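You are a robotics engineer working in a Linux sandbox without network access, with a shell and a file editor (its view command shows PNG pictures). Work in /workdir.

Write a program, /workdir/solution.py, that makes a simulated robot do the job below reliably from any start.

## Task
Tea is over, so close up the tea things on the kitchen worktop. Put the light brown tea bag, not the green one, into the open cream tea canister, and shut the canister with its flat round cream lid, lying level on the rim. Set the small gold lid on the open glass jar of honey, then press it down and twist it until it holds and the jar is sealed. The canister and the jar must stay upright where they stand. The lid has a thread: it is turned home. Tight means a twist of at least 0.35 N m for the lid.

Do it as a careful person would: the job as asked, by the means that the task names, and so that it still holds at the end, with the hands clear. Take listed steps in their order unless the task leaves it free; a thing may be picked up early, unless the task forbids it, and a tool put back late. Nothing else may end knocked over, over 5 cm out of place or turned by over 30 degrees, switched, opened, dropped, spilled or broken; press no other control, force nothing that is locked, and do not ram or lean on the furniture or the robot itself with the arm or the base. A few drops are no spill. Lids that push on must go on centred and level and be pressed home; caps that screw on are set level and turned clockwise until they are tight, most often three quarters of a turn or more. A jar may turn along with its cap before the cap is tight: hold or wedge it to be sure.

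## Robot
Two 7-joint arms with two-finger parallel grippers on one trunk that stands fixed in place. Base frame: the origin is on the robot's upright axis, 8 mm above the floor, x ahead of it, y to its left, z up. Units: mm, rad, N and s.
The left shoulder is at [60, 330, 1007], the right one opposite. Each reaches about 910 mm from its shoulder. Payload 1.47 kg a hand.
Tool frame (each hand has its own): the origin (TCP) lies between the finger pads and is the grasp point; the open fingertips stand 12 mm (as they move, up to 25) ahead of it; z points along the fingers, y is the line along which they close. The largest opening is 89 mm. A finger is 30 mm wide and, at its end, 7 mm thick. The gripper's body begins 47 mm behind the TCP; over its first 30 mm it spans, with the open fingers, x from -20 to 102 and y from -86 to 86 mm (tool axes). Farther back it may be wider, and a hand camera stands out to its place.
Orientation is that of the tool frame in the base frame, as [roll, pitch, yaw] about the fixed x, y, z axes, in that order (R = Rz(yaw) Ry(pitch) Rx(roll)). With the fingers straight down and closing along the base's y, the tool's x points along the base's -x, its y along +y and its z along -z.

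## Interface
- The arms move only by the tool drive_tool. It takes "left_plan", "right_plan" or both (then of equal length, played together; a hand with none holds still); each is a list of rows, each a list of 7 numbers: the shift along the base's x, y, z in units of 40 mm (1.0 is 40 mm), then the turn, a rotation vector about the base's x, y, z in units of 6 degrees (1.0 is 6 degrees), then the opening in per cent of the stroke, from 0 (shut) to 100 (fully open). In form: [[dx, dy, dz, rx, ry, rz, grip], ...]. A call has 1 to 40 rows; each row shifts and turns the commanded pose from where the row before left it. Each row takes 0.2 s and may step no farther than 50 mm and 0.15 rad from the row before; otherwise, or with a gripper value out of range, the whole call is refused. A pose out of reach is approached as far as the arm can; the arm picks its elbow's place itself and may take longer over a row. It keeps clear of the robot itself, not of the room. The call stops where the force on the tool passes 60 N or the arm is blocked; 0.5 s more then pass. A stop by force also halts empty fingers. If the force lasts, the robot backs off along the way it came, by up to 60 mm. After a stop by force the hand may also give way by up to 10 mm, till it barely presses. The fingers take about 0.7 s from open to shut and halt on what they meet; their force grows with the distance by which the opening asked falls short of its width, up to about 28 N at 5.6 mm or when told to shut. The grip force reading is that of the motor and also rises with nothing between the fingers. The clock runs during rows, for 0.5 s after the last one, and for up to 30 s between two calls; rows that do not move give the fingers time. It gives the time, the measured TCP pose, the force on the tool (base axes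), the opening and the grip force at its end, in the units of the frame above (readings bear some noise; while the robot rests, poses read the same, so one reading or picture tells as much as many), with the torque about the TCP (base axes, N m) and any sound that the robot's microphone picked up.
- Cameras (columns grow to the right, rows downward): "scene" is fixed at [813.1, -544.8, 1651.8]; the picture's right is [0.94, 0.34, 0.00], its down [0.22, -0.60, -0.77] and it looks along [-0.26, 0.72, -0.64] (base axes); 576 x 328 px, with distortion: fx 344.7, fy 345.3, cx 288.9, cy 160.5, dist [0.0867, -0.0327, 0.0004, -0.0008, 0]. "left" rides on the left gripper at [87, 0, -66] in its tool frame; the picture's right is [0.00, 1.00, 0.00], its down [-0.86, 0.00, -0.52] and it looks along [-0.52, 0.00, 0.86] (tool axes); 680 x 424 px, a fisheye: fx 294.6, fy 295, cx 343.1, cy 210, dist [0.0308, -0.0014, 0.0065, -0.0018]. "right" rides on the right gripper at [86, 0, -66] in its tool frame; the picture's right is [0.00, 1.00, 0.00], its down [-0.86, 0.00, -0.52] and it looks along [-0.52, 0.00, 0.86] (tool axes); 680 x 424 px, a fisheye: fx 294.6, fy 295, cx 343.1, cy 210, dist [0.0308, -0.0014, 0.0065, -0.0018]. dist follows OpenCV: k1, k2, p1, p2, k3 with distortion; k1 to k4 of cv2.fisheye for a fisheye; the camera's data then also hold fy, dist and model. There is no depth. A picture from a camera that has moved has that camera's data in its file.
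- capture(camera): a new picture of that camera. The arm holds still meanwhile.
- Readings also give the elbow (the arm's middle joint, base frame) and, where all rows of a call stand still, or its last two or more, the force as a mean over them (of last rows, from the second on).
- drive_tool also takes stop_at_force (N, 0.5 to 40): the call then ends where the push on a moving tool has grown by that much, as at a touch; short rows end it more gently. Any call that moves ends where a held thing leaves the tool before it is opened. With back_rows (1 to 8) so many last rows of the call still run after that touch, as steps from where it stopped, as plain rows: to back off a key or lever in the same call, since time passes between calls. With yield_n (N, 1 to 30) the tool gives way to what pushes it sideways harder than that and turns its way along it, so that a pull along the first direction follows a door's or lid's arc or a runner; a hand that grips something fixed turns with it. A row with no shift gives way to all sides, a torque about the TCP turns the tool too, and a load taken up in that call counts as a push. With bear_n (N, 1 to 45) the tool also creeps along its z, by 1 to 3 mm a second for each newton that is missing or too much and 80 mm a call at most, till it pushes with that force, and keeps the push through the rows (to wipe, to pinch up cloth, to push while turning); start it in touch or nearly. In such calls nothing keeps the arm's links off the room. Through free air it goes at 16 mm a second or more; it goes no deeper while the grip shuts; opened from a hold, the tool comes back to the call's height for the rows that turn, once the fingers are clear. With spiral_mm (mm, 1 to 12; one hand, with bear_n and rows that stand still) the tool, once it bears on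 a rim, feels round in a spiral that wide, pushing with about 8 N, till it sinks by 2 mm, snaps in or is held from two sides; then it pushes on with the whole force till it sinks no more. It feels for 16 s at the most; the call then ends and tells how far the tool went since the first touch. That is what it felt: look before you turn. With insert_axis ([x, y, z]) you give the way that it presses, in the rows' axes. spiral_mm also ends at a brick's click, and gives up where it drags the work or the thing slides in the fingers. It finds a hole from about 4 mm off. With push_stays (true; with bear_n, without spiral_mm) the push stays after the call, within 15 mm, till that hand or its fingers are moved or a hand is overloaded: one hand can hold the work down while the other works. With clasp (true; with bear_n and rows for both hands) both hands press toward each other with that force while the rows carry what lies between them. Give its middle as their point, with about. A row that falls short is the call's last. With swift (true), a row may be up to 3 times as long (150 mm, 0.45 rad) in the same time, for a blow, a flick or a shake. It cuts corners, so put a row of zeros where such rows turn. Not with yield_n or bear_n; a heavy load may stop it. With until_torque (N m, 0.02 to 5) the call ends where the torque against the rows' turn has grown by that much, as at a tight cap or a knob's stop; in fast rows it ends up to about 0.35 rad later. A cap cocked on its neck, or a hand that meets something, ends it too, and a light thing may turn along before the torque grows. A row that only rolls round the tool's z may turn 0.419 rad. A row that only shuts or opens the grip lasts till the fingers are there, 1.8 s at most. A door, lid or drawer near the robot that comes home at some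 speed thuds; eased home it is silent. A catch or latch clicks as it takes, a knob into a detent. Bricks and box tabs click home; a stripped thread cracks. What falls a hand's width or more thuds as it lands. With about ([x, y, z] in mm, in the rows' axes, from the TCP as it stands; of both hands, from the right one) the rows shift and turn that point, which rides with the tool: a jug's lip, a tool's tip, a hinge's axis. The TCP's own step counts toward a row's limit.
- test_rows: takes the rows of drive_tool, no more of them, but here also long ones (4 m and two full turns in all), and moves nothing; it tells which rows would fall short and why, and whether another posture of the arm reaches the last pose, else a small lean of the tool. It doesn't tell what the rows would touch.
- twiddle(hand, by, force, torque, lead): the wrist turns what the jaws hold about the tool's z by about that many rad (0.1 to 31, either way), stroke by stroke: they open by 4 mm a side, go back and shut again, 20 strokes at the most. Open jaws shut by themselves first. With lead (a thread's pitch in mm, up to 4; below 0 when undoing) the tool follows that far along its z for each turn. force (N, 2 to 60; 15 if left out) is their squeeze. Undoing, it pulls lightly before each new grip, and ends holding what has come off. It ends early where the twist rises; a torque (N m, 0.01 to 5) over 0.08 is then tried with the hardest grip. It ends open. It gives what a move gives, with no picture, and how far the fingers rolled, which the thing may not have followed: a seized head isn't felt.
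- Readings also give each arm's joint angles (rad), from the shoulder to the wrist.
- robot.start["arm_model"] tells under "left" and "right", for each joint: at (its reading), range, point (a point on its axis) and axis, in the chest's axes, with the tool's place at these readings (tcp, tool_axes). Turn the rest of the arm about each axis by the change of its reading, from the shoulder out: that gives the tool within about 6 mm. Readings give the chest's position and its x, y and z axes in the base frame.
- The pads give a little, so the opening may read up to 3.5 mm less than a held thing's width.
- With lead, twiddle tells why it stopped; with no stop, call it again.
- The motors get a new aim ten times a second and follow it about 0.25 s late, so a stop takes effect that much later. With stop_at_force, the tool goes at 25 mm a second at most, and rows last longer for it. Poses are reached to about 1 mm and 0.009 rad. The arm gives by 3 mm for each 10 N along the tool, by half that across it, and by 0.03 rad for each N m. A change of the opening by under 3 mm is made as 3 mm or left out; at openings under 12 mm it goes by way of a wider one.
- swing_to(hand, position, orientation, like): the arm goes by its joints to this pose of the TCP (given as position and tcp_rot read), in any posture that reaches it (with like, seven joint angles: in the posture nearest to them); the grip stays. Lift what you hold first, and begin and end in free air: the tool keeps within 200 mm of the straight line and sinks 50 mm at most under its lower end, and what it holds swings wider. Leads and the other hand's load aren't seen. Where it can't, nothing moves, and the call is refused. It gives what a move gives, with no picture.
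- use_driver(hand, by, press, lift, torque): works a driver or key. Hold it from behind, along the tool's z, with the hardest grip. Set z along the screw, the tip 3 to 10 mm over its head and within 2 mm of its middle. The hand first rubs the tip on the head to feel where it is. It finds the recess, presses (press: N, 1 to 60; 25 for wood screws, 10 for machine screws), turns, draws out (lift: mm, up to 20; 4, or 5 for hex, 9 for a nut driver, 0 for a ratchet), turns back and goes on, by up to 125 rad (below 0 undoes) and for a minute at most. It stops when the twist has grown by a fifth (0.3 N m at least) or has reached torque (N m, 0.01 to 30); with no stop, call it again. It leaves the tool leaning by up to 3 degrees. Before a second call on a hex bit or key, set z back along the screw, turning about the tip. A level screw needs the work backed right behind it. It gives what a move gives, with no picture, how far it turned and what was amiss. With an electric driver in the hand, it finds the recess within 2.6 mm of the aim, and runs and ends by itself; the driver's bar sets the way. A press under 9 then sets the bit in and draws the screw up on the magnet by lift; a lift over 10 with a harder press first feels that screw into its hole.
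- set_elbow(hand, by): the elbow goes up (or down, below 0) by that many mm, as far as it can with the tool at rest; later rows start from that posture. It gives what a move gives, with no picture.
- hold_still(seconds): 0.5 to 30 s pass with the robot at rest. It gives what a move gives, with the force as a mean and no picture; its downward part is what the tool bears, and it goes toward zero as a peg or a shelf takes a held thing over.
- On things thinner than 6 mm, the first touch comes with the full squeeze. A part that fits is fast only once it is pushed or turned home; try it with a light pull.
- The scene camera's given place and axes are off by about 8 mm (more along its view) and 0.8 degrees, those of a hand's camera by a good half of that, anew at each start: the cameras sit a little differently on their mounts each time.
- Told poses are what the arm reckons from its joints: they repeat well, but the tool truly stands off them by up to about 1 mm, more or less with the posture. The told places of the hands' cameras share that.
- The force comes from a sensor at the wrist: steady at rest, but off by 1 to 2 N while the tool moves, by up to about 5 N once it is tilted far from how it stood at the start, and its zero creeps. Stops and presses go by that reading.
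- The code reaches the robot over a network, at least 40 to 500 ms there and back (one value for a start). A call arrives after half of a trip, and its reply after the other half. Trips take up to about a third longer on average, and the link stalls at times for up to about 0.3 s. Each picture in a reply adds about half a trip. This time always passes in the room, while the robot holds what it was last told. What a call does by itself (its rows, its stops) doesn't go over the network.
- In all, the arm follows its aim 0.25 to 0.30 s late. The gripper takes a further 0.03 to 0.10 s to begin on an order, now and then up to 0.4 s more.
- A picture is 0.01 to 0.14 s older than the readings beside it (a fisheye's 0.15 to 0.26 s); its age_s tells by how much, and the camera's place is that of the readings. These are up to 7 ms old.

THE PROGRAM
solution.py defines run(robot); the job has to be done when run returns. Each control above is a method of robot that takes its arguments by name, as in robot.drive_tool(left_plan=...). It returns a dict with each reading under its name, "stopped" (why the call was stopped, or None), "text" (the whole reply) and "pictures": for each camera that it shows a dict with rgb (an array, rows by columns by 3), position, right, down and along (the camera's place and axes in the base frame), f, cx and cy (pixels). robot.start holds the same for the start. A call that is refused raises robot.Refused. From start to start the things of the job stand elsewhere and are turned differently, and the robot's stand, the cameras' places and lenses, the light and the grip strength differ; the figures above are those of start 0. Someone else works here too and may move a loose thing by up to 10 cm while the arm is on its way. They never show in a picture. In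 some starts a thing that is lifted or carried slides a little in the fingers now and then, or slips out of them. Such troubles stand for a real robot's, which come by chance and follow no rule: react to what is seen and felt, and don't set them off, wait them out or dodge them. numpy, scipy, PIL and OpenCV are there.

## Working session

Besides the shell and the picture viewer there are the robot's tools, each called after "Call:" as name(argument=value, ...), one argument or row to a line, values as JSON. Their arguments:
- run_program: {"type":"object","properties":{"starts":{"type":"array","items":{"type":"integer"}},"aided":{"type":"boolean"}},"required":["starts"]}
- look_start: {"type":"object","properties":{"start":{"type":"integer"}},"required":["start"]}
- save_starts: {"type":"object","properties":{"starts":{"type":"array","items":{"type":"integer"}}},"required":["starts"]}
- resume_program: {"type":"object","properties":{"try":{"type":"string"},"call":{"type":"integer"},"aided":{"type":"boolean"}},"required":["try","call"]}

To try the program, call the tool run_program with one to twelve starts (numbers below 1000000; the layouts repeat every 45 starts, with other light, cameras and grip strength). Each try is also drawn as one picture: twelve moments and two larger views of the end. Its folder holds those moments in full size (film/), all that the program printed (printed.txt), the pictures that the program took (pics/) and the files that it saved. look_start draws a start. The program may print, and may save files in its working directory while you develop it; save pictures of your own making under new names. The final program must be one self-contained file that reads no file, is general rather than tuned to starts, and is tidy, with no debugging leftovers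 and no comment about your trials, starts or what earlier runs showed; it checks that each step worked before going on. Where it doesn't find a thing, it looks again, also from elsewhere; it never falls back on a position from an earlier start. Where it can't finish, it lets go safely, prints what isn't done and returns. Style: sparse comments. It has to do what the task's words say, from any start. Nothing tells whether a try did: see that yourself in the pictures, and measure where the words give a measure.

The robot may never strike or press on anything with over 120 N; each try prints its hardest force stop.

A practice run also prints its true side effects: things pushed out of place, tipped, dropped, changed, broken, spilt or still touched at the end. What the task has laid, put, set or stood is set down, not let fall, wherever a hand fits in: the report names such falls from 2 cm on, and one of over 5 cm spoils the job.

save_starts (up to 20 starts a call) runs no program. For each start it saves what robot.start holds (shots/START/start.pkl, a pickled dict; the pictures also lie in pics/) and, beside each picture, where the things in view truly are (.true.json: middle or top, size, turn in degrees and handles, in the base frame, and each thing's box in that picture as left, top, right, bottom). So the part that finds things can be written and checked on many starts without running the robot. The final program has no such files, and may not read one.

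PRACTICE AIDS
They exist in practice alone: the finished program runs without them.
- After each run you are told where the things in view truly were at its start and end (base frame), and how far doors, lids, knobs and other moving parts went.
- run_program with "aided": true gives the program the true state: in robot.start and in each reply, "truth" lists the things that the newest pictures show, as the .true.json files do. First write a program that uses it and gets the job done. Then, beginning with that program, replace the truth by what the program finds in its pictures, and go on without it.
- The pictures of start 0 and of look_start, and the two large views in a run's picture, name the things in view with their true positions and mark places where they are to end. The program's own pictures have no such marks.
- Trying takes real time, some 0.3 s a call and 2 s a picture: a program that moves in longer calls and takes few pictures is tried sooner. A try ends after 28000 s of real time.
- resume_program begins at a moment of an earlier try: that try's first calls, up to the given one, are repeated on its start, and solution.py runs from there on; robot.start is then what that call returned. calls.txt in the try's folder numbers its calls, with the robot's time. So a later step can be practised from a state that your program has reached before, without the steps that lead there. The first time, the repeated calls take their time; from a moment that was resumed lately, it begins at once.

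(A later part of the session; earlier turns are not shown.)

Call:
run_program(
  starts=[0,2,6,19],
  aided=true,
)

```text
start 0: the program ran to its end; ended at 438 s after 274 calls; force stops 0; side effects: none; picture: runs/021_start0/film.png
truly, at the start (base frame, mm): breakfast tea bag middle [681.0, 265.0, 910.0], turned 7.0 degrees; tea canister middle [808.0, 300.0, 974.0], turned 7.0 degrees; tea canister lid middle [693.0, 418.0, 920.0], turned 7.0 degrees; clover honey jar middle [734.0, -45.0, 963.0], turned -123.0 degrees
truly, at the end (base frame, mm): tea canister middle [808.0, 300.0, 974.0], turned 7.0 degrees; tea canister lid middle [809.0, 300.0, 1047.0], turned -4.0 degrees; clover honey jar middle [729.0, -50.0, 963.0], turned -144.0 degrees
truly, parts that move: kettle lid turns from 0 (shut) to 82 (open) degrees: -0 at the start, -0 to -0 on the way, -0 at the end; cutlery unit right drawer slides from 0 (shut) to 417 (open) mm: 0 at the start, 0 to 0 on the way, 0 at the end; cutlery unit left drawer slides from 0 (shut) to 417 (open) mm: 0 at the start, 0 to 0 on the way, 0 at the end
TROUBLE put_in_tea_bag cannot find the canister
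HEIGHTS [-0.4 -0.1 -0.2 -0.4]
SUNK 10.292522228814732
TROUBLE set_on_gold_lid the gold lid is not on the jar
PLAN (array([-3.5,  9.4, 66. ]), (75, np.float64(92.63965063957943), np.float64(42.63965063957942))) right 22.639650639579422
STROKE 0 0.12 50 125.35556448093803
STROKE 0 0.08 50 124.85556448093803
STROKE 0 0.13 50 124.55556448093785
STROKE 0 0.07 50 125.15556448093798
STROKE 0 0.26 50 125.55556448093785
STROKE 0.47 0.47 30 125.35556448093803

start 2: the program ran to its end; ended at 366 s after 208 calls; force stops 0; side effects: none; picture: runs/021_start2/film.png
truly, at the start (base frame, mm): breakfast tea bag middle [670.0, 242.0, 921.0], turned 3.0 degrees; tea canister middle [799.0, 268.0, 985.0], turned 3.0 degrees; tea canister lid middle [692.0, 393.0, 931.0], turned 3.0 degrees; clover honey jar middle [697.0, 23.0, 974.0], turned -70.0 degrees
truly, at the end (base frame, mm): breakfast tea bag middle [713.0, 291.0, 921.0], turned -3.0 degrees; tea canister middle [783.0, 274.0, 985.0], turned 2.0 degrees; tea canister lid middle [787.0, 273.0, 1062.0], turned -7.0 degrees; clover honey jar middle [701.0, 20.0, 974.0], turned -70.0 degrees
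truly, parts that move: kettle lid turns from 0 (shut) to 82 (open) degrees: -0 at the start, -0 to -0 on the way, -0 at the end; cutlery unit right drawer slides from 0 (shut) to 417 (open) mm: 0 at the start, 0 to 0 on the way, 0 at the end; cutlery unit left drawer slides from 0 (shut) to 417 (open) mm: 0 at the start, 0 to 0 on the way, 0 at the end
TROUBLE put_in_tea_bag the tea bag is not in the hand
HEIGHTS [5.2 1.8 6.7 8.2]
HEIGHTS [5.5 2.  7.  8.3]
TROUBLE shut_canister the cream lid does not lie level on the rim
SUNK 1.270969311862018
TROUBLE set_on_gold_lid the gold lid does not go over the jar's neck
PLAN (array([-6.1, -8. , 66. ]), (75, np.float64(-56.5863819961631), np.float64(-76.5863819961631))) left -36.5863819961631
TROUBLE tighten_gold_lid the other hand missed the jar

start 6: the program ran to its end; ended at 331 s after 209 calls; force stops 1, the hardest at 63 N; side effects: none; picture: runs/021_start6/film.png
truly, at the start (base frame, mm): breakfast tea bag middle [644.0, 131.0, 928.0], turned 4.0 degrees; tea canister middle [772.0, 160.0, 992.0], turned 4.0 degrees; tea canister lid middle [663.0, 283.0, 937.0], turned 4.0 degrees; clover honey jar middle [660.0, -177.0, 981.0], turned -32.0 degrees
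truly, at the end (base frame, mm): tea canister middle [767.0, 161.0, 992.0], turned 4.0 degrees; tea canister lid middle [767.0, 161.0, 1064.0], turned -5.0 degrees; clover honey jar middle [660.0, -178.0, 981.0], turned -30.0 degrees; lid middle [590.0, -190.0, 932.0], turned 16.0 degrees
truly, parts that move: kettle lid turns from 0 (shut) to 82 (open) degrees: -0 at the start, -0 to -0 on the way, -0 at the end; cutlery unit right drawer slides from 0 (shut) to 417 (open) mm: 0 at the start, 0 to 0 on the way, 0 at the end; cutlery unit left drawer slides from 0 (shut) to 417 (open) mm: 0 at the start, 0 to 0 on the way, 0 at the end
TROUBLE put_in_tea_bag cannot find the canister
HEIGHTS [3.2 5.8 1.5 2.6]
HEIGHTS [-1.  -0.6 -0.6 -0.6]
TROUBLE set_on_gold_lid the gold lid is not in the hand
PLAN (array([-8.4,  5.4, 46. ]), (15, np.float64(-6.200555431770148), np.float64(-26.200555431770148))) right 3.7994445682298523
TROUBLE tighten_gold_lid the left arm was stopped: stopped in row 9 (left hand): the force on the tool passed its limit at 63 N (the readings are from after the stop); the commanded pose is now the measured one

start 19: the program ran to its end; ended at 367 s after 209 calls; force stops 0; side effects: none; picture: runs/021_start19/film.png
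truly, at the start (base frame, mm): breakfast tea bag middle [603.0, 173.0, 914.0], turned 4.0 degrees; tea canister middle [731.0, 202.0, 978.0], turned 4.0 degrees; tea canister lid middle [623.0, 325.0, 923.0], turned 4.0 degrees; clover honey jar middle [586.0, -181.0, 967.0], turned -117.0 degrees
truly, at the end (base frame, mm): tea canister lid middle [715.0, 204.0, 1051.0], turned -8.0 degrees; clover honey jar middle [593.0, -184.0, 967.0], turned -118.0 degrees; lid middle [593.0, -184.0, 1019.0], turned 28.0 degrees
truly, parts that move: kettle lid turns from 0 (shut) to 82 (open) degrees: -0 at the start, -0 to -0 on the way, -0 at the end; cutlery unit right drawer slides from 0 (shut) to 417 (open) mm: 0 at the start, 0 to 0 on the way, 0 at the end
HEIGHTS [1.9 1.  1.  0.3]
SUNK 6.607396923398255
PLAN (array([-9.1,  4.1, 66. ]), (5, np.float64(15.321324334119687), np.float64(-54.67867566588031))) right 15.321324334119687
STROKE 0 0.01 70 126.64894841558225
STROKE 0 0.01 70 125.94894841558221
STROKE 0 0.01 70 126.24894841558216
STROKE 0.98 0.98 25 126.64894841558225
```

```bash
cd /workdir; for s in 0 2 6 19; do echo == $s; grep -E "^(NOTE|STILL|HELD|PRINT TR)" runs/021_start$s/log.txt | tail -n +6 | sed -E 's/ +/ /g; s/(NOTE [a-z ]+(True|False)) \[[^]]*\]/\1/' | tr -d "'" | cut -c1-140; done
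```

```text
== 0
NOTE canister True err [0.3 1.3 0.5]
NOTE tea bag True err [ 1.6 1. -1.8]
STILL tea bag True [0.95, 0.93, 0.90] err [1.5 0.7 0.1]
STILL tea bag False [0.97, 0.92, 0.40] err [ 50.5 -11.3 0.1]
NOTE tea bag True err [ 0.3 0.1 -1.6]
STILL tea bag True [0.98, 0.97, 0.98] err [ 0.2 0.3 -1.5]
STILL tea bag True [0.98, 0.98, 0.95] err [ 0.3 0.2 -1.2]
STILL canister True [0.85, 0.80, 0.57] err [0.2 1.1 1. ]
HELD tea bag moved [ 0.9 -0. 0.6] err [0.4 0.4 1.1]
HELD share [0.53]
NOTE canister False err 
NOTE canister True err [0.3 1.4 0.3]
NOTE canister False err 
NOTE canister False err 
PRINT TROUBLE put_in_tea_bag cannot find the canister
NOTE cream lid True err [1.6 0.8 1. ]
STILL cream lid True [0.97, 0.90, 0.77] err [ 1.4 1.2 -0.4]
STILL cream lid True [0.97, 0.90, 0.76] err [ 1.3 1.2 -0.5]
HELD lid [ 0.1 8.7 64.9] from [ 0.1 -1. 68.1] share 0.92 tilt 0.4 1 err [-0.4 1.8 0.3]
HELD lid [ 0.6 8.9 64.7] from [ 0.1 8.7 64.9] share 0.75 tilt 2.7 3 err [ 0.1 2.4 -0.1]
STILL canister True [0.85, 0.77, 0.32] err [0.4 1.5 0.1]
NOTE cream lid True err [ 0.4 0.5 -0.2]
NOTE honey jar True err [ 0.2 -0.5 0.9]
NOTE gold lid True err [ 1.3 0.4 -0.8]
STILL gold lid True [1.00, 0.93, 0.97] err [ 0.9 0.4 -0.4]
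STILL gold lid True [1.00, 0.94, 0.54] err [1.1 0.1 0.3]
STILL honey jar True [0.70, 0.80, 0.58] err [ 0.1 -0.3 1. ]
HELD gold lid moved [-1.2 -0.7 -1.1] err [ 0. -1.4 -1. ]
HELD share [0.67]
NOTE gold lid False err 
PRINT TROUBLE set_on_gold_lid the gold lid is not on the jar
== 2
NOTE canister True err [-0.1 0.8 -0.9]
NOTE tea bag True err [ 0.8 0.3 -0.2]
STILL tea bag False [0.98, 0.93, 0.31] err [-47.2 -46.7 -0.2]
NOTE tea bag True err [-1.3 0.1 5.1]
STILL tea bag True [0.93, 0.76, 0.73] err [-1.1 -0.2 6.4]
STILL tea bag True [0.90, 0.89, 0.69] err [-0.6 -0.5 6.8]
STILL canister True [0.89, 0.84, 0.66] err [-0. 0.7 -0.9]
HELD share [0.44]
PRINT TROUBLE put_in_tea_bag the tea bag is not in the hand
NOTE cream lid True err [1.1 0.6 0.2]
STILL cream lid True [0.93, 0.91, 0.94] err [ 1. 1. -1.4]
STILL cream lid True [0.93, 0.90, 0.85] err [ 1. 1. -1.5]
HELD lid [-0.6 -2.1 68.3] from [ 0.1 1.1 68.1] share 0.81 tilt 16.5 16 err [-2.2 2.3 0.8]
HELD lid [-2.4 -2.1 68. ] from [-0.6 -2.1 68.3] share 0.87 tilt 3.4 3 err [-1.4 1.9 -0.1]
STILL canister False [0.89, 0.80, 0.20] err [-5. 1.7 -0.9]
NOTE canister True err [ 1.6 1.2 -1.1]
HELD lid [-1.2 -2.2 68.1] from [-2.4 -2.1 68. ] share 0.83 tilt 3.2 3 err [-2.3 2.5 0. ]
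STILL canister True [0.64, 0.61, 0.41] err [ 1.5 1.2 -1. ]
NOTE cream lid True err [ 1.2 0.6 -0.5]
PRINT TROUBLE shut_canister the cream lid does not lie level on the rim
NOTE honey jar True err [ 1. -0.5 0.5]
NOTE gold lid True err [ 0.7 -0.6 -0.4]
STILL gold lid True [0.97, 0.94, 0.97] err [ 0.5 -0.8 0.1]
STILL gold lid True [0.96, 0.94, 0.52] err [ 0.4 -0.8 0.6]
STILL honey jar True [0.76, 0.76, 0.51] err [ 0.9 -0.6 0.5]
HELD gold lid moved [-0.3 -0.9 -1.3] err [ 0.6 -0.5 -0.1]
HELD share [0.75]
PRINT TROUBLE set_on_gold_lid the gold lid does not go over the jars neck
PRINT TROUBLE tighten_gold_lid the other hand missed the jar
== 6
NOTE canister True err [ 0.2 -0.1 0.5]
NOTE tea bag True err [ 0.9 0.2 -1.3]
STILL tea bag True [0.98, 0.90, 0.92] err [ 0.7 0. -0.4]
STILL tea bag True [1.00, 0.90, 0.91] err [ 0.8 -0.2 -0.8]
STILL canister True [0.72, 0.75, 0.52] err [ 0.2 -0.1 0.6]
HELD tea bag moved [-0.1 -0. -0.2] err [ 0.4 0.5 -0.7]
HELD share [0.72]
NOTE canister False err 
NOTE canister True err [ 0.6 -0. -0.6]
NOTE canister False err 
NOTE canister False err 
PRINT TROUBLE put_in_tea_bag cannot find the canister
NOTE cream lid True err [ 1.1 -0.2 1.4]
STILL cream lid True [0.92, 0.88, 0.98] err [1.2 0.2 0.2]
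STILL cream lid True [0.92, 0.90, 0.87] err [1.1 0.1 0.1]
HELD lid [ 0.6 2.1 67.8] from [-0.2 -0. 68.1] share 0.92 tilt 11.2 11 err [ 0. 1. -0.1]
HELD lid [-3.1 2. 67.8] from [ 0.6 2.1 67.8] share 0.89 tilt 3.3 3 err [ 0.3 1. -0.2]
STILL canister False [0.95, 0.90, 0.27] err [ 0.6 -0. -0.6]
NOTE canister True err [0.8 1.5 0.2]
HELD lid [ 1.5 0.2 68.2] from [-3.1 2. 67.8] share 0.89 tilt 5.1 5 err [0.8 1.1 0. ]
STILL canister True [0.77, 0.61, 0.39] err [0.7 1.4 0.2]
NOTE cream lid True err [-0.4 0.3 -0.3]
NOTE honey jar True err [ 1.4 -0.5 1.1]
NOTE gold lid True err [ 1.2 -0.8 -0.8]
STILL gold lid True [0.88, 1.00, 0.92] err [ 1. -0.9 -0.8]
STILL gold lid True [0.88, 1.00, 0.57] err [ 1. -0.8 -0.5]
STILL honey jar True [0.70, 0.75, 0.87] err [ 1.2 -0.2 0.1]
HELD share [0.44]
PRINT TROUBLE set_on_gold_lid the gold lid is not in the hand
PRINT TROUBLE tighten_gold_lid the left arm was stopped: stopped in row 9 (left hand): the force on the tool passed its limit at 63 N (the r
== 19
NOTE canister True err [ 0.5 -0.5 -0.3]
NOTE tea bag True err [ 0.7 0.2 -0.3]
STILL tea bag True [0.95, 0.95, 0.93] err [ 0.7 0.2 -0.8]
STILL tea bag True [0.95, 0.92, 0.95] err [ 0.4 0.6 -0.8]
STILL canister True [0.82, 0.70, 0.45] err [ 0.7 -0.7 -0. ]
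HELD tea bag moved [ 0.4 -0.1 0.4] err [ 0.4 -0.4 -0.6]
HELD share [0.84]
NOTE canister True err [ 0.7 -0.2 0.3]
NOTE cream lid True err [ 0.9 -0.1 1.1]
STILL cream lid True [0.88, 0.85, 0.97] err [ 0.6 -0.1 0. ]
STILL cream lid True [0.88, 0.85, 0.80] err [0.8 0.1 0. ]
HELD lid [ 0.9 -3.2 69. ] from [ 0.9 1. 68.1] share 0.85 tilt 18.8 19 err [-0.5 1.1 -0. ]
HELD lid [ 0.3 -3.8 68.8] from [ 0.9 -3.2 69. ] share 0.96 tilt 3.4 4 err [-0.6 0.1 -0.2]
STILL canister True [0.75, 0.68, 0.38] err [ 0.6 0.1 -0.3]
NOTE cream lid True err [0.1 0.5 0.3]
NOTE honey jar True err [ 0.7 0.5 -1. ]
NOTE gold lid True err [ 0.2 0.8 -1.6]
STILL gold lid True [0.99, 1.00, 0.97] err [-0. 0.4 -0.4]
STILL gold lid True [0.99, 1.00, 0.97] err [-0.1 0.4 -1. ]
STILL honey jar True [0.58, 0.74, 0.77] err [ 0.7 0.6 -0.1]
HELD gold lid moved [-0.4 0.4 1.7] err [0.2 0.1 1.5]
HELD share [0.51]
NOTE gold lid True err [ 0.8 0.3 -0.4]
```

```bash
cd /workdir; ls; ls dev; cat dev/build.sh; wc -l dev/*.py; cat dev/vision.py
```

```text
dev
pics
runs
shots
solution.py
start0
build.sh
cam.py
common.py
crops.py
data.py
debug.py
exp_jar2.py
job.py
lib0.py
lst.py
mont.py
motion.py
mounts.pkl
mounts2.pkl
mounts_true.pkl
reach.py
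show.sh
sol.py
t.py
t_detect.py
t_finger.py
t_plan.py
v0.py
vision.py
vision_old.py
cd /workdir/dev; if [ "$1" = final ]; then cat vision.py motion.py job.py > ../solution.py; else cat vision.py motion.py job.py debug.py $1 > ../solution.py; fi; cat vision.py motion.py job.py > sol.py; python3 -c "import sol"
    27 dev/cam.py
    12 dev/common.py
    20 dev/crops.py
    13 dev/data.py
    56 dev/debug.py
   115 dev/exp_jar2.py
   431 dev/job.py
    59 dev/lib0.py
     8 dev/lst.py
    14 dev/mont.py
   123 dev/motion.py
    19 dev/reach.py
   859 dev/sol.py
    13 dev/t.py
    18 dev/t_detect.py
    64 dev/t_finger.py
    13 dev/t_plan.py
    42 dev/v0.py
   305 dev/vision.py
   190 dev/vision_old.py
  2401 total
"""Closes up the tea things: tea bag into the canister, cream lid on, gold lid screwed onto the honey jar.

Lengths are in mm and angles in degrees. A thing's foot is the middle of its underside.
"""
from itertools import product

import cv2
import numpy as np
from scipy.spatial.distance import cdist
from scipy.spatial.transform import Rotation

UP = np.array([0.0, 0.0, 1.0])
FLAT = np.array([1.0, 1.0, 0.0])
ZERO = np.zeros(3)


class Trouble(Exception):
    """A step did not work."""


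def unit(v):
    return v / np.linalg.norm(v, axis=-1, keepdims=True)


def apart(a, b):
    return np.linalg.norm((a - b) * FLAT, axis=-1)


def spin(degrees, axis=UP):
    return Rotation.from_rotvec(degrees * np.asarray(axis, float), degrees=True).as_matrix()


def ahead(heading):
    return spin(heading)[:, 0]


def fingertip(opening):
    """How far the fingertips stand ahead of the TCP."""
    return np.sqrt(55 ** 2 - (opening / 2 - 9) ** 2) - 30.44


BAG, CANISTER, LID, JAR, CAP = "tea bag", "canister", "cream lid", "honey jar", "gold lid"
SIZE = {BAG: (32, 7), CANISTER: (50, 135), LID: (50, 26), JAR: (34, 113), CAP: (29, 15)}  # radius, height
RING = np.array([ahead(a) for a in range(0, 360, 5)])
SIDES = np.repeat(RING[::18], 15, axis=0)
SQUARE = 22.3 * SIDES + np.tile(np.linspace(-19, 19, 15), 4)[:, None] * np.cross(UP, SIDES)

# Outline, its outward normals, its height over the foot, and 1 if brighter inside, -1 if darker, 0 if either.
EDGES = {
    BAG: [(SQUARE, SIDES, 5, 0)],
    CANISTER: [(48.5 * RING, RING, 134.7, 1), (45.2 * RING, RING, 134.7, -1)],
    LID: [(49.5 * RING, RING, 21, 1)],
    JAR: [(29.2 * RING, RING, 96.5, 1), (24.7 * RING, RING, 96.5, -1)],
    CAP: [(28.6 * RING, RING, 15, 1)],
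}
LEAST_SCORE = {BAG: 0.45, CANISTER: 0.36, LID: 0.55, JAR: 0.33, CAP: 0.55}
LEAST_SHARE = {BAG: 0.7, CANISTER: 0.36, LID: 0.55, JAR: 0.42, CAP: 0.62}

# Silhouette edges of a finger, from the middle of its pad's front edge.
FINGER_EDGES = [
    ((16, 2.5, -1.4), (16, 5.9, -1.4)),
    ((16, 6.86, -2), (16, 6.86, -11)),
    ((-12, 0, -0.24), (11, 0, -0.24)),
    ((-14.5, 0, -28), (-14.5, 0, -2)),
    ((8.1, 13.75, -12), (8.1, 13.75, -29)),
]


# ---------------------------------------------------------------- seeing

class View:
    """A hand camera's picture. mount corrects the camera's told pose: a shift and a turn in its own axes."""

    def __init__(self, picture, tcp, tool, opening, mount=None):
        self.lens, self.tcp, self.tool, self.opening = picture, tcp, tool, opening
        self.rgb = cv2.GaussianBlur(np.float32(picture["rgb"]), (0, 0), 0.6)
        self.eye = np.array(picture["position"], float)
        self.axes = np.array([picture[k] for k in ("right", "down", "along")], float).T
        self.free = np.zeros(self.rgb.shape[:2], np.float32)
        cv2.circle(self.free[3:-50], (int(picture["cx"]), int(picture["cy"])), int(1.1 * picture["f"]), 1, -1)
        if mount is not None:
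            self.eye, self.axes = self.eye + self.axes @ mount[:3], self.axes @ spin(1, mount[3:])
            self.hide_fingers()

    def hide_fingers(self):
        plate, knuckle = [(-1, 1), (8, 1), (15, -12), (15, -40), (-1, -40)], [(5, -36), (45, -55), (45, -70), (-10, -70)]
        for side, part in product((1, -1), (plate, knuckle)):
            corners = [(x, side * (self.opening / 2 + y), fingertip(self.opening) + z)
                       for x in (-16, 16) for y, z in part]
            pixels = self.project(self.tcp + corners @ self.tool.T)
            cv2.fillConvexPoly(self.free, cv2.convexHull(np.int32(pixels)), 0)

    def project(self, points):
        q = (points - self.eye) @ self.axes
        r = np.hypot(q[..., 0], q[..., 1]) + 1e-9
        t = np.minimum(np.arctan2(r, q[..., 2]), 1.5)
        s = t * np.polyval([*self.lens["dist"][3::-1], 1], t * t) / r
        return q[..., :2] * s[..., None] * (self.lens["f"], self.lens["fy"]) + (self.lens["cx"], self.lens["cy"])

    def sample(self, pixels):
        """The colours at a 2D array of pixels, and which of them show the room."""
        pixels = np.float32(pixels)
        return (cv2.remap(self.rgb, pixels, None, cv2.INTER_LINEAR),
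                cv2.remap(self.free, pixels, None, cv2.INTER_NEAREST))

    def rectify(self, grid):
        rgb, free = self.sample(self.project(grid))
        return np.log(rgb + 30), free

    def tint(self, centre, reach):
        """A patch's log colour against the worktop's wood, its unevenness and the share of it in view."""
        room = np.log(self.rgb[::4, ::4][self.free[::4, ::4] > 0] + 30)
        warmth = room[:, 0] - room[:, 2]
        wood = np.median(room[warmth >= np.percentile(warmth, 80)], axis=0)
        image, free = self.rectify(plane(centre, reach, reach / 6))
        patch = image[free == free.max()]
        return np.median(patch, axis=0) - wood, patch[:, 1].std(), free.mean()


def plane(centre, reach, cell):
    steps = np.arange(-reach, reach + 0.1, cell)
    return centre + np.stack(np.meshgrid(steps, steps, 0), -1)[:, :, 0]


def fit(views, trace, start, spread, reaches=(5, 3, 2)):
    """Fits the numbers from which trace(numbers, view) gives edges (points, tangents, signs) to the pictures.

    Returns them with each picture's share of edge points that lie on an edge.
    """
    numbers = np.array(start, float)
    for reach in reaches:
        marks = [nearest_edges(view, *trace(numbers, view), reach) for view in views]

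        def misses(x):
            return np.array([((view.project(trace(x, view)[0]) - goals) * normals).sum(1)
                             for view, (goals, normals, _, _) in zip(views, marks)])

        strength, seen = (np.array([mark[i] for mark in marks]) for i in (2, 3))
        for _ in range(4):
            miss = misses(numbers)
            trust = strength / np.hypot(1, 4 * miss / reach)
            slopes = [((misses(numbers + d) - miss) * trust).ravel() / 1e-3 for d in 1e-3 * np.eye(len(numbers))]
            numbers -= np.linalg.lstsq(np.vstack([np.transpose(slopes), np.diag(1 / np.array(spread))]),
                                       np.r_[(miss * trust).ravel(), (numbers - start) / spread], rcond=None)[0]
    return numbers, (strength * (np.abs(misses(numbers)) < 1.3)).sum(1) / np.maximum(seen.sum(1), 24)


def nearest_edges(view, points, tangents, signs, reach):
    """For each edge point: the picture's edge across from it, the normal, that edge's strength, whether in view."""
    offsets = np.arange(-reach - 1, reach + 1.01, 0.1)
    pixels = view.project(points)
    normals = unit(view.project(points + 0.1 * tangents) - pixels + 1e-9)[:, ::-1] * (-1, 1)
    rgb, free = view.sample(pixels[:, None] + normals[:, None] * offsets[:, None])
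    drop = -np.gradient(cv2.GaussianBlur(rgb, (31, 1), 5), 0.1, axis=1)
    edge = np.where(signs[:, None], signs[:, None] * drop[..., 1], np.sqrt((drop ** 2).mean(2))).clip(0)
    edge *= (edge >= np.roll(edge, 1, 1)) & (edge > np.roll(edge, -1, 1)) & (np.abs(offsets) <= reach)
    best = (edge * np.exp(-(offsets / reach) ** 2)).argmax(1)
    seen = free.min(1)
    return pixels + normals * offsets[best, None], normals, seen * (edge[range(len(best)), best] / 4).clip(0, 1), seen


def calibrate(shots):
    """Finds how the camera sits on its mount from the outlines of the fingers."""
    views = [View(*shot) for shot in shots]
    tcp = np.mean([(v.tcp - v.eye) @ v.axes for v in views], axis=0)
    tool = np.mean([v.axes.T @ v.tool for v in views], axis=0)
    finger = np.vstack([np.linspace(a, b, 9) for a, b in FINGER_EDGES])
    along = np.repeat([unit(np.subtract(a, b)) for a, b in FINGER_EDGES], 9, axis=0)

    def trace(mount, view):
        points = finger + (0, view.opening / 2, fingertip(view.opening))
        points, tangents = np.vstack([points, points * (1, -1, 1)]), np.vstack([along, along * (-1, 1, -1)])
        to_room = spin(1, mount[3:]) @ view.axes.T
        return view.eye + (tcp + points @ tool.T - mount[:3]) @ to_room, tangents @ tool.T @ to_room, -np.ones(90)

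    shifts, contrast = np.array(list(product(range(-12, 13), range(-12, 13), range(-24, 25, 2))), float), 0
    for view in views:
        points, tangents, signs = trace(np.zeros(6), view)
        normals = nearest_edges(view, points, tangents, signs, 1)[1]
        pixels = view.project(points - (shifts @ view.axes.T)[:, None])
        outside, inside = (view.sample(pixels + d * normals)[0].sum(2) + 30 for d in (2, -2))
        contrast += np.log(outside / inside).clip(-0.7, 0.7).mean(1)
    mount, shares = fit(views, trace, [*shifts[contrast.argmax()], 0, 0, 0], [9, 9, 9, 0.7, 0.7, 0.7], (4, 2, 1.5))
    if shares.mean() < 0.5:
        raise Trouble("a hand camera does not show its fingers")
    return mount


def worktop_height(pairs):
    """The height of the plane on which pairs of pictures agree best."""
    def agreement(height):
        total = 0
        for pair in pairs:
            grid = plane(pair[0].eye * FLAT + (150, 0, height), 330, 3)
            (a, free_a), (b, free_b) = (view.rectify(grid) for view in pair)
            a, b = (np.tanh(30 * (cv2.GaussianBlur(i, (0, 0), 1) - cv2.GaussianBlur(i, (0, 0), 3))) for i in (a, b))
            total += ((a * b).sum(2) * free_a * free_b).sum()
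        return total

    rough = max(range(760, 1060, 8), key=agreement)
    return max(range(rough - 6, rough + 7, 2), key=agreement)


def edge_field(view, grid):
    """Edge directions on a plane, as complex numbers with and without the sense of the edge, and what is in view."""
    image, free = view.rectify(grid)
    image = cv2.GaussianBlur(image, (0, 0), 0.7)
    slope = (cv2.Sobel(image, -1, 1, 0) + 1j * cv2.Sobel(image, -1, 0, 1)) / 8
    signed, unsigned = slope[..., 1], (slope ** 2).mean(2)
    return free * signed / (np.abs(signed) + 0.015), free * unsigned / (np.abs(unsigned) + 0.015 ** 2), free


def along_outline(field, outline, weights):
    """For each cell, the weighted mean of a field over an outline (in cells) around it."""
    half = int(np.abs(outline).max()) + 2
    kernel = np.zeros((2 * half + 1,) * 2, np.complex64)
    np.add.at(kernel, tuple(np.rint(outline[:, 1::-1]).astype(int).T + half), weights / len(outline))
    return sum(cv2.filter2D(np.float32(part(field)), -1, part(kernel).copy(), borderType=cv2.BORDER_CONSTANT)
               for part in (np.real, np.imag))


def candidates(views, name, centre, reach, cell=2.0):
    """Yields the likeliest places (score, foot, yaw) of a thing that stands at the centre's height."""
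    grid = plane(centre, reach + SIZE[name][0], cell)
    yaws = np.arange(0, 90, 7.5) if name == BAG else [0]
    total, weight = np.zeros((2, len(yaws), *grid.shape[:2]))
    for view, (outline, normals, height, sign) in product(views, EDGES[name]):
        signed, unsigned, free = edge_field(view, grid + height * UP)
        steep = unit(view.eye - grid)[..., 2] ** 4
        for i, yaw in enumerate(yaws):
            cells, outward = outline @ spin(yaw).T / cell, normals @ spin(yaw).T @ (1, 1j, 0)
            score, seen = along_outline(unsigned, cells, outward ** 2), along_outline(free, cells, 1)
            if sign:
                score = (score + along_outline(signed, cells, -sign * outward)) / 2
            total[i] += steep * seen * score
            weight[i] += steep * seen * np.maximum(seen, 0.8) + 0.02 / len(views)
    scores = total / weight
    for _ in range(12):
        i, row, column = np.unravel_index(scores.argmax(), scores.shape)
        if scores[i, row, column] < LEAST_SCORE[name]:
            return
        yield scores[i, row, column], grid[row, column], yaws[i]
        scores[:, apart(grid, grid[row, column]) < 15] = -1


def lid_edges(foot, axes, eye):
    """The outline of the cream lid's chamfered disc as seen from eye."""
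    local = (eye - foot) @ axes
    corner = np.digitize(np.degrees(np.arctan2(RING @ local - 50, local[2] - 17)), (-45, 0))
    radius, height = np.array([(45.7, 26), (49.5, 22), (49.5, 12)])[corner].T
    return foot + (radius[:, None] * RING + height[:, None] * UP) @ axes.T, np.cross(UP, RING) @ axes.T


def edges(name, foot, axes, view):
    if name == LID:
        return *lid_edges(foot, axes, view.eye), np.ones(len(RING))
    parts = [(foot + (outline + height * UP) @ axes.T, np.cross(UP, normals) @ axes.T, np.full(len(outline), sign))
             for outline, normals, height, sign in EDGES[name]]
    return [np.concatenate(p) for p in zip(*parts)]


def refine(views, name, foot, yaw, play=3.0):
    """Foot, yaw and edge shares of an upright thing; play is how freely its height may change."""
    x, shares = fit(views, lambda x, view: edges(name, x[:3], spin(x[3]), view),
                    [*foot, yaw], [10, 10, play, 10 if name == BAG else 0.01])
    return x[:3], x[3], shares


def colour_fits(views, name, foot):
    height, reach = {BAG: (6, 12), CANISTER: (134, 26), LID: (26, 26), JAR: (58, 15), CAP: (15, 15)}[name]
    tints = [view.tint(foot + height * UP, reach) for view in views]
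    (red, green, blue), uneven, _ = tints[np.argmax([t[2] ** 2 * unit(v.eye - foot)[2] for t, v in zip(tints, views)])]
    return {BAG: green > 0.15 and blue - green > 0.15 and 0.008 < uneven < 0.06,
            CANISTER: green > -0.3 and blue - green > 0.1,
            LID: green > 0.25 and blue - green > 0.15 and uneven < 0.06,
            JAR: green < 0.1 and red - green > -0.22,
            CAP: green > 0.08 and blue - green < 0.6 and uneven < 0.08}[name]


def stands_out(view, foot, yaw):
    """Whether a square differs from its surroundings on most of its sides."""
    (inside, outside), _ = view.rectify(foot + 5 * UP + np.array([SQUARE - 4 * SIDES, SQUARE + 4 * SIDES]) @ spin(yaw).T)
    return np.percentile(np.linalg.norm(inside - outside, axis=1), 30) > 0.08


def detect(views, name, centre, reach):
    """All that has a thing's shape and colour near centre: (quality, foot, yaw), the best first."""
    found = []
    for score, foot, yaw in candidates(views, name, centre, reach):
        steep = sorted(views, key=lambda view: -unit(view.eye - foot)[2])[:3]
        if colour_fits(steep, name, foot):
            foot, yaw, shares = refine(steep, name, foot, yaw, 3 if len(steep) > 1 else 0.3)
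            if shares.max() > LEAST_SHARE[name] and (name != BAG or stands_out(steep[shares.argmax()], foot, yaw)):
                found.append((score * shares.max(), foot, yaw))
    return sorted(found, key=lambda item: -item[0])


def fit_tilted(views, name, foot, axes, about, spread):
    """Foot, axes and edge share of a thing that may have shifted and tilted (in its own axes) about a point."""
    def pose(x):
        turn = spin(1, axes[:, :2] @ x[3:])
        return about + turn @ (foot - about) + axes @ x[:3], turn @ axes

    x, shares = fit(views, lambda x, view: edges(name, *pose(x), view), np.zeros(5), spread, (10, 5, 3, 2))
    return *pose(x), shares.mean()
```

```bash
cd /workdir; cat dev/motion.py; cat dev/debug.py
```

```text
# ---------------------------------------------------------------- moving

def attitude(heading, lean, roll=0):
    """Tool axes with the fingers down, leant out along the heading; at roll 0 the camera is on the far side."""
    return spin(heading) @ spin(-lean, (0, 1, 0)) @ np.diag([1.0, -1.0, -1.0]) @ spin(roll)


def hand_spheres(tcp, tool, opening):
    """Centres and radii of spheres that cover a hand with its camera."""
    y, z = opening / 2, fingertip(opening)
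    rods = [((x, y + 3.5, z - 4), (x, y + 3.5, z - 38), 4.5, 5) for x in (-12, 0, 12)]
    rods += [((x, y + 11, z - 46), (x, 20, -76), 8, 4) for x in (-9, 9)]
    rods += [((0, y + 7, z - 16), (0, y + 9, z - 42), 8, 3), ((0, y + 28, z - 64), (0, 40, -90), 15, 4),
             ((0, 10, -66), (0, 33, -66), 20, 2), ((0, 15, -108), (0, 12, -163), 40, 3),
             ((-40, 12, -100), (-40, 12, -105), 22, 1), ((0, 0, -190), (0, 0, -265), 44, 4),
             ((90, 0, -82), (90, 0, -82), 18, 1), ((75, 0, -92), (45, 0, -113), 13, 3)]
    centres = np.vstack([np.linspace(a, b, n) for a, b, _, n in rods])
    radii = np.concatenate([[radius] * n for _, _, radius, n in rods])
    return tcp + np.vstack([centres, centres * (1, -1, 1)]) @ tool.T, np.tile(radii, 2)


def gap_between(a, b):
    return (cdist(a[0], b[0]) - a[1][:, None] - b[1]).min()


def gap_to_tube(spheres, foot, outer, height, inner=0):
    centres, radii = spheres
    out = np.maximum(apart(centres, foot) - outer, inner - apart(centres, foot))
    return (np.hypot(out.clip(0), (centres[:, 2] - foot[2] - height).clip(0)) - radii).min()


class Arm:
    def __init__(self, robot, side):
        self.robot, self.side, self.mount = robot, side, None
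        self.shoulder = np.array([60.0, 330.0 if side == "left" else -330.0, 1007.0])
        self.read(robot.start)
        self.grip = self.opening

    def read(self, reply):
        value = {key[len(self.side) + 1:]: reply[key] for key in reply if key.startswith(self.side)}
        self.tcp = np.array(value["position"], float)
        self.tool = Rotation.from_euler("xyz", value["tcp_rot"]).as_matrix()
        self.force = np.array(value.get("mean force", value["ft_force"]), float)
        self.torque = np.array(value["ft_torque"], float)
        self.opening = value["opening"]

    def heading(self, point):
        return np.degrees(np.arctan2(*(point - self.shoulder)[1::-1]))

    def slack(self, tcp, tool):
        """How much farther the arm could stretch at this pose."""
        reach = tcp - 247 * tool[:, 2] - self.shoulder
        along = reach @ tool[:, 2]
        return 648 - np.hypot(along, np.sqrt(reach @ reach - along ** 2) - 76)

    def drive(self, shift=ZERO, turn=ZERO, about=None, step=40, rate=8, rest=0, **options):
        """Shifts the tool and turns it about a point, by step mm and rate degrees a row. Returns why it stopped."""
        lever = ZERO if about is None else self.tcp - about
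        count = int(np.ceil(np.clip(max(np.linalg.norm(shift) / step, np.linalg.norm(turn) / rate), 1, 40 - rest)))
        path = np.array([shift * f + spin(f, turn) @ lever for f in np.linspace(0, 1, count + 1)])
        rows = np.zeros((count + rest, 7))
        rows[:count, :3], rows[:count, 3:6], rows[:, 6] = np.diff(path, axis=0) / 40, turn / count / 6, self.grip / 0.89
        reply = self.robot.drive_tool(**{self.side + "_plan": rows.clip(None, 100).tolist()}, **options)
        self.read(reply)
        return reply["stopped"] or ""

    def move(self, tcp, tool=None, exact=False, **options):
        """Goes straight to a pose through free air."""
        tool = self.tool if tool is None else tool
        for _ in range(4):
            turn = Rotation.from_matrix(tool @ self.tool.T).as_rotvec(degrees=True)
            stopped = self.drive(tcp - self.tcp, turn, rest=1, **options)
            if stopped and "left the tool" not in stopped:
                raise Trouble(f"the {self.side} arm was stopped: {stopped}")
            if np.linalg.norm(tcp - self.tcp) < (0.7 if exact else 3):
                return
        if np.linalg.norm(tcp - self.tcp) > 3:
            raise Trouble(f"the {self.side} arm does not reach")

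    def travel(self, tcp, tool, height, **options):
        """Goes to a pose, crossing over at no less than this height."""
        if self.tcp[2] < height - 10:
            self.move(self.tcp * FLAT + height * UP, **options)
        if tcp[2] < height - 10:
            self.move(tcp * FLAT + height * UP, tool, **options)
        self.move(tcp, tool, **options)

    def jaws(self, opening):
        self.grip = opening
        self.drive(rest=2)
        return self.opening

    def touch(self, depth, force=2.5):
        """Sinks until it meets something, by depth at the most. Returns whether it did."""
        return "force" in self.drive(-depth * UP, step=0.7, stop_at_force=force)

    def press(self, force, free):
        """Pushes down with this force; free is the upward force read with no contact."""
        for _ in range(6):
            missing = force - (self.force[2] - free)
            if missing < 0.2 * force or self.drive(-min(missing / 2.5, 5) * UP, step=2, rest=2):
                return

    def twist(self, axis):
        """The torque on the tool about the upright through a point, anticlockwise from above."""
        return (self.torque + np.cross((self.tcp - axis) / 1000, self.force))[2]

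    def shot(self):
        return self.robot.capture(camera=self.side)["pictures"][self.side], self.tcp, self.tool, self.opening

    def look(self):
        return View(*self.shot(), self.mount)

    def lookout(self, heading=0):
        """A pose high over the worktop, clear of all that stands on it."""
        return self.shoulder + 450 * ahead(heading) + 210 * UP, attitude(heading, 50)

    def unfold(self, heading):
        tcp, tool = self.lookout(heading)
        self.read(self.robot.swing_to(hand=self.side, position=tcp.tolist(), like=[0, 0, 0, 1.4, 0, 0.6, 0],
                                      orientation=Rotation.from_matrix(tool).as_euler("xyz").tolist()))


# ======== development hooks
import pickle, sys, traceback
np.set_printoptions(precision=1, suppress=True, linewidth=220)
_N = {BAG: 'breakfast tea bag', CANISTER: 'tea canister', LID: 'tea canister lid', JAR: 'clover honey jar', CAP: 'lid'}
_T, _L, _S = {}, [], []
def _log(*a): _L.append(' '.join(str(x) for x in a))
def _true(name):
    t = _T.get(_N[name])
    return np.array(t['centre']) - SIZE[name][1] / 2 * UP if t else np.full(3, np.nan)
def _where(): return '<'.join(f'{f.name}' for f in traceback.extract_stack()[::-1] if f.name[0] not in '_<' and f.filename == traceback.extract_stack()[-1].filename)[:48]
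_drive, _run, _note, _still, _refine, _tilted, _lih, _inh = Arm.drive, run, Job.note, Job.still_there, refine, fit_tilted, Job.lid_in_hand, Job.in_hand
def _d(self, *a, **k):
    p = self.tcp; r = _drive(self, *a, **k)
    _log(self.side[0], _where(), 'p', self.tcp, 'd', self.tcp - p, 'F', self.force, 'Tz %.2f' % self.torque[2], 'op', self.opening, 'q', self.q, r[28:70]); return r
_read = Arm.read
def _r(self, reply): _read(self, reply); self.q = np.array(reply[self.side + '_joint angles'])
def _shot(self):
    r = self.robot.capture(camera=self.side)
    for t in r.get('truth', []): _T[t['name']] = t
    c = dict(r['pictures'][self.side]); c.pop('rgb')
    _S.append(dict(tag=_where(), side=self.side, p=self.tcp, R=self.tool, opening=self.opening, cam=c, truth=dict(_T), mount=self.mount, foot=dict(_J[0].foot)))
    _log('SHOT', len(_S) - 1, *[f"{n}:{_T[_N[n]]['centre']}/{_T[_N[n]]['yaw']}/{_T[_N[n]]['tilt']}" for n in _N if _N[n] in _T])
    return r['pictures'][self.side], self.tcp, self.tool, self.opening
def _n(self, views, name, *a):
    r = _note(self, views, name, *a); _log('NOTE', name, r, self.foot.get(name), 'err', self.foot[name] - _true(name) if r else ''); return r
def _ref(*a):
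    r = _refine(*a); _last[:] = r[2]; return r
def _til(*a):
    r = _tilted(*a); _last.append(r[2]); return r
def _s(self, name, view):
    r = _still(self, name, view); _log('STILL', name, r, ['%.2f' % s for s in _last], 'err', self.foot[name] - _true(name)); return r
def _l(self, arm, held, view):
    _last.clear(); r = _lih(self, arm, held, view); ax = arm.tool @ r[1]
    _log('HELD lid', r[0], 'from', held[0], 'share %.2f' % max(_last), 'tilt %.1f' % np.degrees(np.arccos(ax[2, 2])), _T.get(_N[LID], {}).get('tilt'), 'err', arm.tcp + arm.tool @ r[0] + 13 * (ax[:, 2] - UP) - _true(LID)); return r
def _i(self, arm, name, held, view):
    _last.clear()
    try:
        r = _inh(self, arm, name, held, view); f = r[0] if isinstance(r, tuple) else r
        _log('HELD', name, 'moved', f - arm.tcp - arm.tool @ held[0], 'err', f - _true(name)); return r
    finally: _log('HELD share', ['%.2f' % s for s in _last])
_init, _J, _last = Job.__init__, [], []
def _in(self, robot): _init(self, robot); _J[:] = [self]
Arm.drive, Arm.read, Arm.shot, Job.note, Job.still_there, refine, fit_tilted, Job.lid_in_hand, Job.in_hand, Job.__init__ = _d, _r, _shot, _n, _s, _ref, _til, _l, _i, _in
_print = print
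def print(*a): _print(*a); _log('PRINT', *a)
def run(robot):
    try:
        _run(robot)
    except Exception:
        print(traceback.format_exc()[-900:])
    finally:
        open('log.txt', 'w').write('\n'.join(_L)); pickle.dump(_S, open('meta.pkl', 'wb'))
    for a in _J[0].arms:
        a.move(a.shoulder + [400, 0, 250], attitude(0, 30)); a.move(a.shoulder + [280, 0, 250], attitude(0, -15))
```

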